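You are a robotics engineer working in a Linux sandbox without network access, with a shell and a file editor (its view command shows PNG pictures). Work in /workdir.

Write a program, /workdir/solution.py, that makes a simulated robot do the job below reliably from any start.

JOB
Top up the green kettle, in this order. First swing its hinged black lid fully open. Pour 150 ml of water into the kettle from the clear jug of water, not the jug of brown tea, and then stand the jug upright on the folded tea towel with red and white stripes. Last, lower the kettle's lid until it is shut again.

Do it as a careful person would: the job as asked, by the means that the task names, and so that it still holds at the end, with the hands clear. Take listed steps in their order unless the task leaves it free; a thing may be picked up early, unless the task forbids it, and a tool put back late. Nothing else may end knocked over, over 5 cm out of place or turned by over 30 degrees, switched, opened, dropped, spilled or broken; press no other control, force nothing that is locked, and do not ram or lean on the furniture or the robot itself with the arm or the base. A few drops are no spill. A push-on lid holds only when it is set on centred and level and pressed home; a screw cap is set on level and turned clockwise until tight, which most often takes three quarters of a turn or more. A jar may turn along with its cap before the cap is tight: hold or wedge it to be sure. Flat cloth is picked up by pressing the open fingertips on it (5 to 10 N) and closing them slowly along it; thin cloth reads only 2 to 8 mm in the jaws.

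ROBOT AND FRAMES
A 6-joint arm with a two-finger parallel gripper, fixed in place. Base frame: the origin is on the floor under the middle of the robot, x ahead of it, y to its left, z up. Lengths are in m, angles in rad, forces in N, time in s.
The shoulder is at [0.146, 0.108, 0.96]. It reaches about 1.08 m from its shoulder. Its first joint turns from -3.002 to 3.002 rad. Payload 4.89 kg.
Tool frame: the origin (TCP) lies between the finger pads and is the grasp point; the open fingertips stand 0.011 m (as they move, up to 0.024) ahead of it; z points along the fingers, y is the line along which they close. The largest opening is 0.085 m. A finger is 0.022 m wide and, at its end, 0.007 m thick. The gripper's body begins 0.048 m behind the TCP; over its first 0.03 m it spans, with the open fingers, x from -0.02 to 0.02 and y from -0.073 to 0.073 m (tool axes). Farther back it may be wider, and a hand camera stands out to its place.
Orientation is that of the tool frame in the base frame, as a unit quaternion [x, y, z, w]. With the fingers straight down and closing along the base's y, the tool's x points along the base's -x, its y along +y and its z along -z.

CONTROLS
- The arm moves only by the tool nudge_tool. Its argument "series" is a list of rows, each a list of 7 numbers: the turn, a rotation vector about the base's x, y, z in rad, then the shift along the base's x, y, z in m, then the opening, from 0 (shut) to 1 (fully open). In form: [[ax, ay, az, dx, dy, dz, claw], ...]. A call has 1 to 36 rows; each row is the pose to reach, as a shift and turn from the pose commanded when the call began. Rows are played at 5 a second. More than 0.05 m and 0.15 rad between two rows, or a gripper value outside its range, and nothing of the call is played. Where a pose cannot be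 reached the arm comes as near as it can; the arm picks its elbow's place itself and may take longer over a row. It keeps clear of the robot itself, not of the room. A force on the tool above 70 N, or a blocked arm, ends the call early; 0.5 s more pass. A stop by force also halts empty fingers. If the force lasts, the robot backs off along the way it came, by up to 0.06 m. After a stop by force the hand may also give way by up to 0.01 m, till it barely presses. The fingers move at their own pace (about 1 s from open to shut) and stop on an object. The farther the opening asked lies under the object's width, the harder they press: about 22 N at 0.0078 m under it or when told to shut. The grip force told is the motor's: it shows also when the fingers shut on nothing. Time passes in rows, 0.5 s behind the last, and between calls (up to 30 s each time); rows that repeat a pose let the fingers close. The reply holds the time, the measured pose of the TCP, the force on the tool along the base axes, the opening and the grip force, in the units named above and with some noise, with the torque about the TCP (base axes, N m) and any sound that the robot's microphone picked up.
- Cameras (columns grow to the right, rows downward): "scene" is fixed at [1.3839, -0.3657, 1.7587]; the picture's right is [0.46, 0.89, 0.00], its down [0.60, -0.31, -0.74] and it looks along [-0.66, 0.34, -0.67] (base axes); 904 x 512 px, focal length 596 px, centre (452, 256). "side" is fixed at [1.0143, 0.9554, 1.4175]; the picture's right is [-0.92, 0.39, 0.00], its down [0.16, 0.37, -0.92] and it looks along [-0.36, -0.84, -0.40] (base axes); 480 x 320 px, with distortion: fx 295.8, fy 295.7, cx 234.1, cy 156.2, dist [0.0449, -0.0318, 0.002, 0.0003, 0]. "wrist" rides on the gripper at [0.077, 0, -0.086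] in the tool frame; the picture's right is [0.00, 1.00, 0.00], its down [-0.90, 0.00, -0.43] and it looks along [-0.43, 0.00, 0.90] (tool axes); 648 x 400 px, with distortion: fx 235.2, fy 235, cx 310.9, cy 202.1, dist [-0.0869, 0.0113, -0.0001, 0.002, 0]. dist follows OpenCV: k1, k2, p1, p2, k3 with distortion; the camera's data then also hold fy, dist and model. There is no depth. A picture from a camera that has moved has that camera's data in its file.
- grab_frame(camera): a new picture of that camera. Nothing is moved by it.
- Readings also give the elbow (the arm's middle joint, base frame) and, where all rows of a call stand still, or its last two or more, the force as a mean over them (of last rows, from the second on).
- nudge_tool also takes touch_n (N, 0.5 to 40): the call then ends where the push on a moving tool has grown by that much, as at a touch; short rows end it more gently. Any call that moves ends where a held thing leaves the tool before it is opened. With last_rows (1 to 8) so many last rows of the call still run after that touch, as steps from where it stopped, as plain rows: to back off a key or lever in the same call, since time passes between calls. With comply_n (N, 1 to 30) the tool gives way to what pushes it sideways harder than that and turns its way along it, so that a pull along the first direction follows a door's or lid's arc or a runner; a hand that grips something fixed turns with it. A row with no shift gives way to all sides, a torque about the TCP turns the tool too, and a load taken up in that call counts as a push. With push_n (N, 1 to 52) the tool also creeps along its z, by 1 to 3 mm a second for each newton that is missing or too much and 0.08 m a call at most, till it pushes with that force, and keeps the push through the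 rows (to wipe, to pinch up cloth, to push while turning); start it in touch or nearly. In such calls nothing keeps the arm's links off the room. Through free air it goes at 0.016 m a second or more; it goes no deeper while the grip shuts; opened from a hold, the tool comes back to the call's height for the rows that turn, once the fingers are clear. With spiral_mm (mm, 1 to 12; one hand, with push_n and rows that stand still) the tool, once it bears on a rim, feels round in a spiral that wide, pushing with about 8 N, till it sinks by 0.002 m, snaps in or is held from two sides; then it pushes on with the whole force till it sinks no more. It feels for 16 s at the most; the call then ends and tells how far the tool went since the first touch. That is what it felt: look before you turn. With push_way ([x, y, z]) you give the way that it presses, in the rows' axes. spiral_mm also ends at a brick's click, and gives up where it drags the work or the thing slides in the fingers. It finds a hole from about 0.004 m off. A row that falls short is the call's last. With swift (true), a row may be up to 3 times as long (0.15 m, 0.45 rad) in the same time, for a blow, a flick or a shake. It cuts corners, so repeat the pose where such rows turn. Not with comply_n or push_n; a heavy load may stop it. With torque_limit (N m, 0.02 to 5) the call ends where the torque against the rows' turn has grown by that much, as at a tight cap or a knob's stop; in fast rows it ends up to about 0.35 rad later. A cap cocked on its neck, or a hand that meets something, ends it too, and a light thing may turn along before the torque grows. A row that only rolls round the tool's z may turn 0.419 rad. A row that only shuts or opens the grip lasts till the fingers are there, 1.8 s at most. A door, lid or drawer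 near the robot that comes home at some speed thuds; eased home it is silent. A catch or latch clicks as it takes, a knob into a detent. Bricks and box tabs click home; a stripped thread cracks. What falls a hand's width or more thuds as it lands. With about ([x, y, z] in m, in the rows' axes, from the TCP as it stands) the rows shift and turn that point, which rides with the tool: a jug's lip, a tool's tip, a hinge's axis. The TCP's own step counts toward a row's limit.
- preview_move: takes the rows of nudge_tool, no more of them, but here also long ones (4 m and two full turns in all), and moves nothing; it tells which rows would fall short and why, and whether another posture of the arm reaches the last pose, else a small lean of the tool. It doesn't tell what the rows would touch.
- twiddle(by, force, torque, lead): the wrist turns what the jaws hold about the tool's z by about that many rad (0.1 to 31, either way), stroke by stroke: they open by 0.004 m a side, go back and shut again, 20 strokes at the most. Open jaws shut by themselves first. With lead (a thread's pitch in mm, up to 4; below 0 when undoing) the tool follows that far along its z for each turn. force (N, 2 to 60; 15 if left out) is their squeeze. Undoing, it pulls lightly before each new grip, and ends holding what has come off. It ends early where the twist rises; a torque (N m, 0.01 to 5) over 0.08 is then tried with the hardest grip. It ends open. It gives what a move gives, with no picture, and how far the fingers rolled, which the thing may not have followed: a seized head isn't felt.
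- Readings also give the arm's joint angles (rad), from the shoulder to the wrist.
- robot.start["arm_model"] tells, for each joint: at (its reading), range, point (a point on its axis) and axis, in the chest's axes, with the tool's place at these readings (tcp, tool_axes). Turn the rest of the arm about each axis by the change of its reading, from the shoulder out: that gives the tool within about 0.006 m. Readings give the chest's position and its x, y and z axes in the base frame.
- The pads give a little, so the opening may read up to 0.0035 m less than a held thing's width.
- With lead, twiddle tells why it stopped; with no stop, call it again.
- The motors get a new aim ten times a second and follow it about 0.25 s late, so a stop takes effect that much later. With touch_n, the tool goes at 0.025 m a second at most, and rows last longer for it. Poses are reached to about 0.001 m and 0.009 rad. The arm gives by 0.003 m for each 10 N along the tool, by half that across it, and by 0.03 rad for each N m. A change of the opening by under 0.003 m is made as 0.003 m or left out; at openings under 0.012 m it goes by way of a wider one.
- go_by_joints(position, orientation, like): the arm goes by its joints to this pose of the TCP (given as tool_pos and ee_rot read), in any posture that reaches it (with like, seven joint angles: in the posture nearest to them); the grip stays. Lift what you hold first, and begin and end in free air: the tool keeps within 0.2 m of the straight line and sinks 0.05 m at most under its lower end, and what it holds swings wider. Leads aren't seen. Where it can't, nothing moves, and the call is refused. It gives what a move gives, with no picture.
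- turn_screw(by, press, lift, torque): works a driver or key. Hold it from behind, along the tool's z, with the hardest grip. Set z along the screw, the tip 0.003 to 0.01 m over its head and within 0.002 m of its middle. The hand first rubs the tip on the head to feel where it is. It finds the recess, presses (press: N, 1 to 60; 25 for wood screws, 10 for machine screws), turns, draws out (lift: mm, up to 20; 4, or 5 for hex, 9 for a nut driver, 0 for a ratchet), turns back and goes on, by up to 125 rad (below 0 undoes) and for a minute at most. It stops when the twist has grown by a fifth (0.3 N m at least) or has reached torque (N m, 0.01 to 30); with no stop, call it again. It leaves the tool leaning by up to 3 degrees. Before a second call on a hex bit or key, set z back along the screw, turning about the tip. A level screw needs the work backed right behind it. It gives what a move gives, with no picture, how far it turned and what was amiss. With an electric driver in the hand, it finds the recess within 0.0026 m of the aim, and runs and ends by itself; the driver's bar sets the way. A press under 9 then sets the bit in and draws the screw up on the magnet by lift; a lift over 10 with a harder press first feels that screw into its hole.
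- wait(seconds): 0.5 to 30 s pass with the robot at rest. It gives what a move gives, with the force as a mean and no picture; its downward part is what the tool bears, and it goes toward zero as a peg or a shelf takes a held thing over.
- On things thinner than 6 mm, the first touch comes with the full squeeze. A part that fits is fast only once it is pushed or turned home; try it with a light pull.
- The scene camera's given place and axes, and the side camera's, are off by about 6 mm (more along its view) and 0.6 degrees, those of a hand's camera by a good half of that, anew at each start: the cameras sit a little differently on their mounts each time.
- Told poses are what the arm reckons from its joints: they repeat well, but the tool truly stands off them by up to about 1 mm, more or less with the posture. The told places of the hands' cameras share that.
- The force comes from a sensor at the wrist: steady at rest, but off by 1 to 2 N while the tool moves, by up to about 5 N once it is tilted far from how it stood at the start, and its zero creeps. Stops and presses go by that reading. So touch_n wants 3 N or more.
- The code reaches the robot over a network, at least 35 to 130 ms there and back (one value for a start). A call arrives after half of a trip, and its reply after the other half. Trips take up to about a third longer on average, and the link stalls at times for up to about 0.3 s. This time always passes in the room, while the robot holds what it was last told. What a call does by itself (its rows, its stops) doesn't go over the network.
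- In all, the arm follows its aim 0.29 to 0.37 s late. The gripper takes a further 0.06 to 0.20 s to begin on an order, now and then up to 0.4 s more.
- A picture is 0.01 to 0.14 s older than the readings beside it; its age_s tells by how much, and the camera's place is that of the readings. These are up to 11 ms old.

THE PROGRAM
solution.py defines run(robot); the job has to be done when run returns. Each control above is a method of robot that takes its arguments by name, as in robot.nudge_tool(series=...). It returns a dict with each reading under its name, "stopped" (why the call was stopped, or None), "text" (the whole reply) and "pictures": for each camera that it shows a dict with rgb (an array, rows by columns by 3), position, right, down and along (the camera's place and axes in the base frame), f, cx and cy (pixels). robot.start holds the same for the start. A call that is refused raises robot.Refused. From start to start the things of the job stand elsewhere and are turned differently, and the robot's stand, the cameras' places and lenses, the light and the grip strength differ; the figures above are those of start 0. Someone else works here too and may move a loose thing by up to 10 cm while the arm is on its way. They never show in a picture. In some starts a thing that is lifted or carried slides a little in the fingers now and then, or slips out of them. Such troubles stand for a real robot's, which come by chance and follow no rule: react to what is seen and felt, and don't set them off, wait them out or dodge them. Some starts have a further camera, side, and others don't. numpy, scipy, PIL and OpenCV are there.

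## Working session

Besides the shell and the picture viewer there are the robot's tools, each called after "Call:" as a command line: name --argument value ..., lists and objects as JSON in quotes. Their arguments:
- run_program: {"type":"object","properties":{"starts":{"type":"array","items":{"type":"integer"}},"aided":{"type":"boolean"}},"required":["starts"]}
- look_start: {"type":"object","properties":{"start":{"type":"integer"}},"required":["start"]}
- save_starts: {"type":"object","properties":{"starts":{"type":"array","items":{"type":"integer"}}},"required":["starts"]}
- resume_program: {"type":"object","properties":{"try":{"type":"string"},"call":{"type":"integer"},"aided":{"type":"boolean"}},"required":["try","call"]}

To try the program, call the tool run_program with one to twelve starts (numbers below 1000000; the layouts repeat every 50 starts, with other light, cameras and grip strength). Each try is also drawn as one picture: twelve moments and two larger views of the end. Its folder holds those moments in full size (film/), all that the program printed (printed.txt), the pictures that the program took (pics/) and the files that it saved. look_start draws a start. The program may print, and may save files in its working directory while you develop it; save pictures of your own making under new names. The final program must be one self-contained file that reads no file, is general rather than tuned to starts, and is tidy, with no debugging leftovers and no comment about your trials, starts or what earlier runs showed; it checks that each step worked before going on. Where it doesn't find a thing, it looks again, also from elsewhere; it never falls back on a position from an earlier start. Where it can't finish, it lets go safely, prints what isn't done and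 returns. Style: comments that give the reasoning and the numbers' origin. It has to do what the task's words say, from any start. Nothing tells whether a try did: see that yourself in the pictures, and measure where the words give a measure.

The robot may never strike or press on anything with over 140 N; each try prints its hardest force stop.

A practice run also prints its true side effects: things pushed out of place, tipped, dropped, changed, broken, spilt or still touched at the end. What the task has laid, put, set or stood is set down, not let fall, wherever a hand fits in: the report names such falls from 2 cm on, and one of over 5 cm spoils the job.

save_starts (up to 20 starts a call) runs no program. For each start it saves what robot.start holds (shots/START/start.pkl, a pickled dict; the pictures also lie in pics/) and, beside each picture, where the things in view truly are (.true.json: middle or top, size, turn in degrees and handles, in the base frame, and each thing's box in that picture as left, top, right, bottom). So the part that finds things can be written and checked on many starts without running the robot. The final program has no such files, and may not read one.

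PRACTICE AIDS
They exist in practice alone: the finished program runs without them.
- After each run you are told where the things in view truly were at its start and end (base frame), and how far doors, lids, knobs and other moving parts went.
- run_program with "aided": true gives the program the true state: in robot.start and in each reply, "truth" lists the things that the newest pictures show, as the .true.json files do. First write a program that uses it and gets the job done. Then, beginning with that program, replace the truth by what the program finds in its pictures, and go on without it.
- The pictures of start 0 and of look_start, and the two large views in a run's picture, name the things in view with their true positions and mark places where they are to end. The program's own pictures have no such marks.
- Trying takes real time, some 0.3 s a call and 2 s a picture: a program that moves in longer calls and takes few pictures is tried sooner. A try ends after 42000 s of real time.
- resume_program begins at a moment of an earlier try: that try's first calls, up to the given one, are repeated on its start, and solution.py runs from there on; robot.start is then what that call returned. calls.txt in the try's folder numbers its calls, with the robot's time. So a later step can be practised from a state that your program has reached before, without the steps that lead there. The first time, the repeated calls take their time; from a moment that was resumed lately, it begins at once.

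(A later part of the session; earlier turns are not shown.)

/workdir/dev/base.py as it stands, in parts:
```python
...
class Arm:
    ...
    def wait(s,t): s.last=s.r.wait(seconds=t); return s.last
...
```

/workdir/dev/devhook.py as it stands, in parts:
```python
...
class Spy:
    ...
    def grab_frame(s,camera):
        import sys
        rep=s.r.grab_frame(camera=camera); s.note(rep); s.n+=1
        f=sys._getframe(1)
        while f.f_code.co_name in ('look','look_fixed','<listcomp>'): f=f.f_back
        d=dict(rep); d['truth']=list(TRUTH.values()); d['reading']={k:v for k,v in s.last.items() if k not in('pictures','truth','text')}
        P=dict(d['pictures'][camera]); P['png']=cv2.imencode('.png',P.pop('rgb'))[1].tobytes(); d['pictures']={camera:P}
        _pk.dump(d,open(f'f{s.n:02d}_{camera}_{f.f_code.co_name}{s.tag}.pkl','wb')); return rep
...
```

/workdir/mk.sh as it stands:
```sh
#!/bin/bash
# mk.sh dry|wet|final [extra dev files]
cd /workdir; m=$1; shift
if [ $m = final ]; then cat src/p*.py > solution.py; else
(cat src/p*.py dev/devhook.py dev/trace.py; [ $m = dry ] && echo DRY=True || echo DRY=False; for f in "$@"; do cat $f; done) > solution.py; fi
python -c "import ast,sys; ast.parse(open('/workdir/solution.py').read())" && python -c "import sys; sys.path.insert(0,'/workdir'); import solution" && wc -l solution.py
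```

```bash
cd /workdir && cat > dev/x_catch.py <<'E'
def run(robot):
    r=robot
    def F(rep): return np.array(rep.get('mean force',rep['contact_force']))
    f0=F(r.wait(seconds=1)); z0=r.start['tool_pos'][2]; z=0
    def step(d,pic):
        nonlocal z
        z+=d
        rep=r.nudge_tool(series=[[0,0,0,0,0,d/2000,0]]+[[0,0,0,0,0,d/1000,0]]*4); s=''
        if pic:
            T={t['name']:t for t in r.grab_frame(camera='wrist')['truth']}
            s=f"lid {T['kettle lid']['now']} "+(f"k {T['kettle']['centre']} tilt {T['kettle']['tilt']}" if 'kettle' in T else '')
        print(z,'%.1f'%((rep['tool_pos'][2]-z0)*1000),F(rep)-f0,s,[(k,v) for k,v in rep.items() if 'heard' in k or 'sound' in k],'click' in rep['text'])
    for i in range(12): step(1.5,i%2)
    for i in range(4): step(-3,False)
    for i in range(11): step(-1.5,i%2)
    print([k for k in r.start])
E
./mk.sh dry dev/x_catch.py; sed -n 20,27p runs/016_start0/calls.txt
```

```text
1638 solution.py
20 37.8 s wait
21 37.9 s grab_frame
22 41.3 s nudge_tool
23 42.4 s wait
24 42.5 s grab_frame
25 44.1 s nudge_tool
26 52.1 s nudge_tool
27 53.3 s nudge_tool
```

Call:
resume_program --try "016_start13" --call 25 --aided true

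```text
start 13: the program ran to its end; ended at 90 s after 39 calls; force stops 0; side effects: kettle lid is still touched; picture: runs/017_start13/film.png
truly, at the start (base frame, m): kettle lid middle [0.708, -0.332, 1.071], turned to -0.0 degrees (shut 0.0, open 95.0); water jug middle [0.686, 0.109, 0.935], turned 87.0 degrees; kettle middle [0.681, -0.336, 0.967], turned -172.0 degrees; folded tea towel middle [0.714, 0.323, 0.878], turned -71.0 degrees
truly, at the end (base frame, m): kettle lid middle [0.709, -0.332, 1.071], turned to -0.0 degrees (shut 0.0, open 95.0); water jug middle [0.686, 0.109, 0.935], turned 87.0 degrees; kettle middle [0.682, -0.335, 0.967], turned -172.0 degrees; folded tea towel middle [0.714, 0.323, 0.878], turned -71.0 degrees; kitchen roll middle [0.87, -0.405, 0.97], turned -90.0 degrees; macadamias can middle [0.915, -0.275, 0.927], turned -125.0 degrees; kettle forty five degree key middle [0.765, -0.541, 0.895], slid to -0.0 (shut 0.0, open 0.003); kettle eighty five degree key middle [0.734, -0.548, 0.895], slid to -0.0 (shut 0.0, open 0.003); vacuum flask cap middle [0.94, -0.58, 1.143], turned -90.0 degrees; vacuum flask middle [0.94, -0.58, 1.01], turned -90.0 degrees; kettle base middle [0.725, -0.641, 0.883], turned -168.0 degrees; wooden bowl middle [1.14, -0.345, 0.983], turned -90.0 degrees; rice bowl middle [0.922, 0.0, 0.897], turned -90.0 degrees; food box lid middle [1.14, -0.345, 0.943], turned -82.0 degrees
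truly, parts that move: kettle lid turns from 0 (shut) to 95 (open) degrees: -0 at the start, -0 to 11.5 on the way, -0 at the end; kettle hundred degree key slides from 0 (shut) to 3 (open) mm: -0 at the start, -0 to -0 on the way, -0 at the end; kettle eighty five degree key slides from 0 (shut) to 3 (open) mm: -0 at the start, -0 to -0 on the way, -0 at the end; kettle forty five degree key slides from 0 (shut) to 3 (open) mm: -0 at the start, -0 to -0 on the way, -0 at the end
1.5 0.8 [-2.    0.33 -3.87]  [] False
3.0 3.9 [-3.91  1.11 -1.44] lid 2.6 k [0.682, -0.335, 0.968] tilt 0 [] False
4.5 4.4 [-3.53  0.83 -3.58]  [] False
6.0 5.6 [-3.25  0.57 -3.64] lid 3.9 k [0.682, -0.335, 0.968] tilt 0 [] False
7.5 7.3 [-3.5  -0.33 -4.34]  [] False
9.0 8.7 [-3.3  -0.39 -4.15] lid 5.7 k [0.683, -0.335, 0.968] tilt 1 [] False
10.5 9.8 [-3.   -0.03 -3.78]  [] False
12.0 10.7 [-2.95 -0.31 -3.71] lid 7.2 k [0.683, -0.335, 0.969] tilt 1 [] False
13.5 12.6 [-3.07  0.25 -3.78]  [] False
15.0 14.2 [-3.21  0.19 -4.22] lid 9.4 k [0.684, -0.335, 0.969] tilt 1 [] False
16.5 16.0 [-3.48 -0.1  -4.2 ]  [] False
18.0 17.3 [-3.51  0.38 -4.13] lid 11.5 k [0.685, -0.335, 0.97] tilt 2 [] False
15.0 16.3 [-4.36 -0.28 -1.47]  [] False
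12.0 12.6 [-4.47 -0.2  -1.02]  [] False
9.0 10.3 [-4.58 -0.31 -0.56]  [] False
6.0 7.7 [-4.8   0.2  -0.56]  [] False
4.5 6.2 [-4.9   0.08 -1.01]  [] False
3.0 4.2 [-4.65  0.76 -0.57] lid 2.9 k [0.682, -0.335, 0.968] tilt 0 [] False
1.5 3.5 [-2.25  0.86  1.86]  [] False
0.0 3.2 [-0.47  0.7   4.54] lid 2.3 k [0.682, -0.335, 0.967] tilt 0 [] False
-1.5 3.0 [-0.25  0.72  6.46]  [] False
-3.0 2.6 [-0.03  0.81  9.86] lid 1.8 k [0.682, -0.335, 0.967] tilt 0 [] False
-4.5 2.4 [-0.02  0.96 11.95]  [] False
-6.0 1.2 [ 0.78  1.16 12.27] lid 0.9 k [0.682, -0.335, 0.967] tilt 0 [] False
-7.5 0.2 [ 0.6   0.9  12.47]  [('heard', 'click')] True
-9.0 -0.2 [-0.45  0.94 15.42] lid -0.0 k [0.682, -0.335, 0.967] tilt 0 [] False
-10.5 -0.2 [-0.68  1.05 17.61]  [] False
['stopped', 'text', 'time', 'tool_pos', 'ee_rot', 'contact_force', 'mean force', 'ft_torque', 'grip_width', 'finger_force', 'joint angles', 'elbow', "joints allow a turn about the tool's z of", 'chest position', 'chest axes', 'truth', 'pictures', 'arm_model']
```

Call:
resume_program --try "016_start10" --call 25 --aided true

```text
start 10: the program ran to its end; ended at 86 s after 39 calls; force stops 0; side effects: kettle lid is still touched; picture: runs/018_start10/film.png
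truly, at the start (base frame, m): kettle lid middle [0.767, -0.264, 1.071], turned to -0.0 degrees (shut 0.0, open 95.0); water jug middle [0.695, -0.002, 0.935], turned -78.0 degrees; kettle middle [0.771, -0.237, 0.967], turned 82.0 degrees; folded tea towel middle [0.762, 0.214, 0.878], turned -48.0 degrees
truly, at the end (base frame, m): kettle lid middle [0.767, -0.265, 1.071], turned to -0.0 degrees (shut 0.0, open 95.0); water jug middle [0.695, -0.002, 0.935], turned -78.0 degrees; kettle middle [0.771, -0.238, 0.967], turned 82.0 degrees; folded tea towel middle [0.762, 0.214, 0.878], turned -48.0 degrees; kitchen roll middle [0.92, -0.455, 0.97], turned -90.0 degrees; macadamias can middle [0.965, -0.325, 0.927], turned -125.0 degrees; mung beans jar lid middle [0.915, -0.545, 1.003], turned -120.0 degrees; mung beans jar middle [0.915, -0.545, 0.938], turned -120.0 degrees; kettle forty five degree key middle [0.815, -0.591, 0.895], slid to -0.0 (shut 0.0, open 0.003); rice bowl middle [0.972, -0.05, 0.897], turned -90.0 degrees; kettle eighty five degree key middle [0.784, -0.598, 0.895], slid to -0.0 (shut 0.0, open 0.003); kettle hundred degree key middle [0.752, -0.604, 0.895], slid to -0.0 (shut 0.0, open 0.003); colander middle [1.12, -0.125, 0.918], turned -90.0 degrees
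truly, parts that move: kettle lid turns from 0 (shut) to 95 (open) degrees: -0 at the start, -0 to 11.2 on the way, -0 at the end; kettle hundred degree key slides from 0 (shut) to 3 (open) mm: -0 at the start, -0 to -0 on the way, -0 at the end; kettle eighty five degree key slides from 0 (shut) to 3 (open) mm: -0 at the start, -0 to -0 on the way, -0 at the end; kettle forty five degree key slides from 0 (shut) to 3 (open) mm: -0 at the start, -0 to -0 on the way, -0 at the end
1.5 0.2 [-0.28 -0.21 -1.87]  [] False
3.0 2.0 [-0.54  1.62 -3.61] lid 1.3 k [0.771, -0.237, 0.968] tilt 0 [] False
4.5 4.0 [-0.58  2.71 -2.95]  [] False
6.0 5.6 [-0.79  2.12 -4.49] lid 3.7 k [0.771, -0.238, 0.968] tilt 0 [] False
7.5 7.2 [ 0.09  1.97 -4.52]  [] False
9.0 8.7 [-0.61  1.89 -4.45] lid 5.7 k [0.771, -0.239, 0.968] tilt 1 [] False
10.5 10.0 [ 0.41  1.92 -4.55]  [] False
12.0 11.2 [ 0.34  2.19 -4.5 ] lid 7.4 k [0.771, -0.239, 0.969] tilt 1 [] False
13.5 12.8 [ 0.48  2.02 -4.11]  [] False
15.0 14.2 [ 0.35  2.09 -4.28] lid 9.3 k [0.771, -0.239, 0.969] tilt 1 [] False
16.5 15.9 [ 0.37  1.92 -4.34]  [] False
18.0 17.0 [ 0.29  1.99 -4.36] lid 11.2 k [0.771, -0.24, 0.97] tilt 2 [] False
15.0 15.7 [ 0.33  3.52 -1.21]  [] False
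12.0 13.2 [ 0.52  3.51 -0.95]  [] False
9.0 10.5 [-0.66  3.32 -0.73]  [] False
6.0 6.9 [-0.51  3.36 -0.98]  [] False
4.5 5.8 [-1.36  2.81 -0.89]  [] False
3.0 4.2 [-1.03  2.2  -0.15] lid 2.5 k [0.771, -0.238, 0.968] tilt 0 [] False
1.5 3.8 [-0.31  2.25  1.18]  [] False
0.0 3.2 [-0.19  2.11  4.18] lid 1.8 k [0.771, -0.238, 0.968] tilt 0 [] False
-1.5 2.9 [-0.57  2.51  5.78]  [] False
-3.0 1.7 [-0.74  2.35  6.46] lid 1.0 k [0.771, -0.238, 0.967] tilt 0 [] False
-4.5 1.2 [-0.99  0.59  7.29]  [('heard', 'click')] True
-6.0 0.6 [-1.12  0.68  8.58] lid -0.0 k [0.771, -0.238, 0.967] tilt 0 [] False
-7.5 0.5 [-1.01  1.18 11.35]  [] False
-9.0 0.5 [-0.85  1.23 13.23] lid -0.0 k [0.771, -0.238, 0.967] tilt 0 [] False
-10.5 0.4 [-0.52  1.16 16.88]  [] False
['stopped', 'text', 'time', 'tool_pos', 'ee_rot', 'contact_force', 'mean force', 'ft_torque', 'grip_width', 'finger_force', 'joint angles', 'elbow', "joints allow a turn about the tool's z of", 'chest position', 'chest axes', 'truth', 'pictures', 'arm_model']
```

```bash
cd /workdir && cat > dev/x_weigh.py <<'E'
def run(robot):
    r=robot; np.set_printoptions(precision=3,suppress=True)
    def F(t):
        rep=r.wait(seconds=t); return np.r_[rep['mean force'],rep['ft_torque']]
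    D=[]
    for i in range(14):
        r.nudge_tool(series=[[0,0,0,0,0,0.0025,0]]+[[0,0,0,0,0,0.005,0]]*2)
        F(1.5); a=F(2.5)
        r.nudge_tool(series=[[0,0,0,0,0,0,0.2]])
        F(0.5); b=F(2.5)
        r.nudge_tool(series=[[0,0,0,0,0,-0.005,0.2]])
        r.nudge_tool(series=[[0,0,0,0,0,0,0]])
        D.append(b-a)
    D=np.array(D); print(D[:,2]); print('mean',D.mean(0),'se',D.std(0)/len(D)**.5)
E
./mk.sh dry dev/x_weigh.py; awk '$2>88 && $2<98 || $2>126 && $2<140' runs/016_start6/calls.txt; echo; awk '$2>90 && $2<97 || $2>143 && $2<156' runs/016_start13/calls.txt
```

```text
1636 solution.py
47 90.0 s nudge_tool
48 91.1 s wait
49 91.1 s grab_frame
50 92.9 s nudge_tool
51 94.5 s nudge_tool
52 95.6 s wait
53 95.7 s grab_frame
65 127.3 s nudge_tool
66 128.4 s wait
67 128.4 s grab_frame
68 128.7 s grab_frame
69 128.8 s grab_frame
70 131.3 s nudge_tool
71 135.1 s nudge_tool
72 136.6 s nudge_tool
73 139.1 s nudge_tool

47 90.5 s nudge_tool
48 91.5 s wait
49 91.6 s grab_frame
50 93.6 s nudge_tool
51 95.4 s nudge_tool
52 96.4 s wait
53 96.5 s grab_frame
77 143.2 s nudge_tool
78 144.3 s wait
79 144.4 s grab_frame
80 144.7 s grab_frame
81 144.8 s grab_frame
82 147.3 s nudge_tool
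83 151.3 s nudge_tool
84 152.6 s nudge_tool
85 154.9 s nudge_tool
```

Call:
resume_program --try "016_start6" --call 50

```text
start 6: the program ran to its end; ended at 294 s after 112 calls; force stops 0; side effects: water jug is still touched; picture: runs/019_start6/film.png
truly, at the start (base frame, m): kettle lid middle [0.739, -0.26, 1.071], turned to -0.0 degrees (shut 0.0, open 95.0); water jug middle [0.726, 0.052, 0.935], turned -97.0 degrees; kettle middle [0.737, -0.287, 0.967], turned -94.0 degrees; folded tea towel middle [0.778, 0.439, 0.878], turned -114.0 degrees
truly, at the end (base frame, m): kettle lid middle [0.734, -0.33, 1.133], turned to 95.0 degrees (shut 0.0, open 95.0); water jug middle [0.719, 0.051, 0.935], turned -110.0 degrees; kettle middle [0.737, -0.288, 0.967], turned -95.0 degrees; folded tea towel middle [0.778, 0.439, 0.878], turned -114.0 degrees; food box lid middle [1.01, 0.04, 0.938], turned -84.0 degrees; food box middle [1.01, 0.04, 0.903], turned -84.0 degrees; rice bowl middle [0.972, -0.1, 0.897], turned -90.0 degrees; lotus seeds jar lid middle [1.11, 0.18, 0.963], turned -90.0 degrees; lotus seeds jar middle [1.11, 0.18, 0.918], turned -90.0 degrees
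truly, parts that move: kettle lid turns from 0 (shut) to 95 (open) degrees: -0 at the start, -0 to 95 on the way, 95 at the end; kettle hundred degree key slides from 0 (shut) to 3 (open) mm: -0 at the start, -0 to -0 on the way, -0 at the end; kettle eighty five degree key slides from 0 (shut) to 3 (open) mm: -0 at the start, -0 to -0 on the way, -0 at the end
[3.31 4.46 3.63 4.16 4.77 3.72 3.33 5.06 3.51 4.19 4.39 4.64 3.62 4.68]
mean [ 0.154 -0.135  4.105  0.056 -0.16   0.   ] se [0.116 0.115 0.15  0.021 0.019 0.003]
```

Call:
resume_program --try "016_start13" --call 50

```text
start 13: the program ran to its end; ended at 302 s after 112 calls; force stops 0; side effects: water jug is still touched; picture: runs/020_start13/film.png
truly, at the start (base frame, m): kettle lid middle [0.708, -0.332, 1.071], turned to -0.0 degrees (shut 0.0, open 95.0); water jug middle [0.686, 0.109, 0.935], turned 87.0 degrees; kettle middle [0.681, -0.336, 0.967], turned -172.0 degrees; folded tea towel middle [0.714, 0.323, 0.878], turned -71.0 degrees
truly, at the end (base frame, m): kettle lid middle [0.638, -0.342, 1.133], turned to 95.0 degrees (shut 0.0, open 95.0); water jug middle [0.69, 0.111, 0.935], turned 79.0 degrees; kettle middle [0.681, -0.336, 0.967], turned -172.0 degrees; folded tea towel middle [0.714, 0.323, 0.878], turned -71.0 degrees; rice bowl middle [0.922, 0.0, 0.897], turned -90.0 degrees; food box lid middle [0.96, 0.14, 0.938], turned -84.0 degrees; food box middle [0.96, 0.14, 0.903], turned -84.0 degrees; kumquat middle [1.09, 0.099, 0.883], turned -40.0 degrees; lotus seeds jar lid middle [1.06, 0.28, 0.963], turned -90.0 degrees; lotus seeds jar middle [1.06, 0.28, 0.918], turned -90.0 degrees; colander middle [1.07, -0.075, 0.918], turned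 -90.0 degrees; kumquat middle [1.11, 0.16, 0.883], turned -90.0 degrees; macadamias can middle [0.915, -0.275, 0.927], turned -125.0 degrees
truly, parts that move: kettle lid turns from 0 (shut) to 95 (open) degrees: -0 at the start, -0 to 95 on the way, 95 at the end; kettle forty five degree key slides from 0 (shut) to 3 (open) mm: -0 at the start, -0 to -0 on the way, -0 at the end; kettle eighty five degree key slides from 0 (shut) to 3 (open) mm: -0 at the start, -0 to -0 on the way, -0 at the end
[5.23 5.22 5.78 6.05 4.92 5.65 5.88 5.12 5.52 5.43 4.68 5.54 5.59 5.54]
mean [-0.209  0.043  5.439 -0.071  0.226 -0.   ] se [0.103 0.079 0.096 0.016 0.021 0.004]
```

Call:
resume_program --try "016_start6" --call 71

```text
start 6: the program ran to its end; ended at 330 s after 112 calls; force stops 0; side effects: water jug is still touched; picture: runs/021_start6/film.png
truly, at the start (base frame, m): kettle lid middle [0.739, -0.26, 1.071], turned to -0.0 degrees (shut 0.0, open 95.0); water jug middle [0.726, 0.052, 0.935], turned -97.0 degrees; kettle middle [0.737, -0.287, 0.967], turned -94.0 degrees; folded tea towel middle [0.778, 0.439, 0.878], turned -114.0 degrees
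truly, at the end (base frame, m): kettle lid middle [0.734, -0.33, 1.133], turned to 95.0 degrees (shut 0.0, open 95.0); water jug middle [0.76, 0.409, 0.952], turned -126.0 degrees; kettle middle [0.737, -0.288, 0.967], turned -95.0 degrees; folded tea towel middle [0.791, 0.438, 0.878], turned -114.0 degrees; tumbler middle [0.985, 0.43, 0.925], turned -90.0 degrees; tumbler middle [0.995, 0.55, 0.925], turned -90.0 degrees; sponge middle [1.03, 0.68, 0.886]
truly, parts that move: kettle lid turns from 0 (shut) to 95 (open) degrees: -0 at the start, -0 to 95 on the way, 95 at the end
[2.56 3.14 2.59 2.46 2.17 3.22 2.01 1.77 2.24 1.94 1.83 2.28 2.45 2.17]
mean [-0.121 -0.021  2.345 -0.01  -0.136  0.001] se [0.159 0.121 0.112 0.018 0.023 0.003]
```

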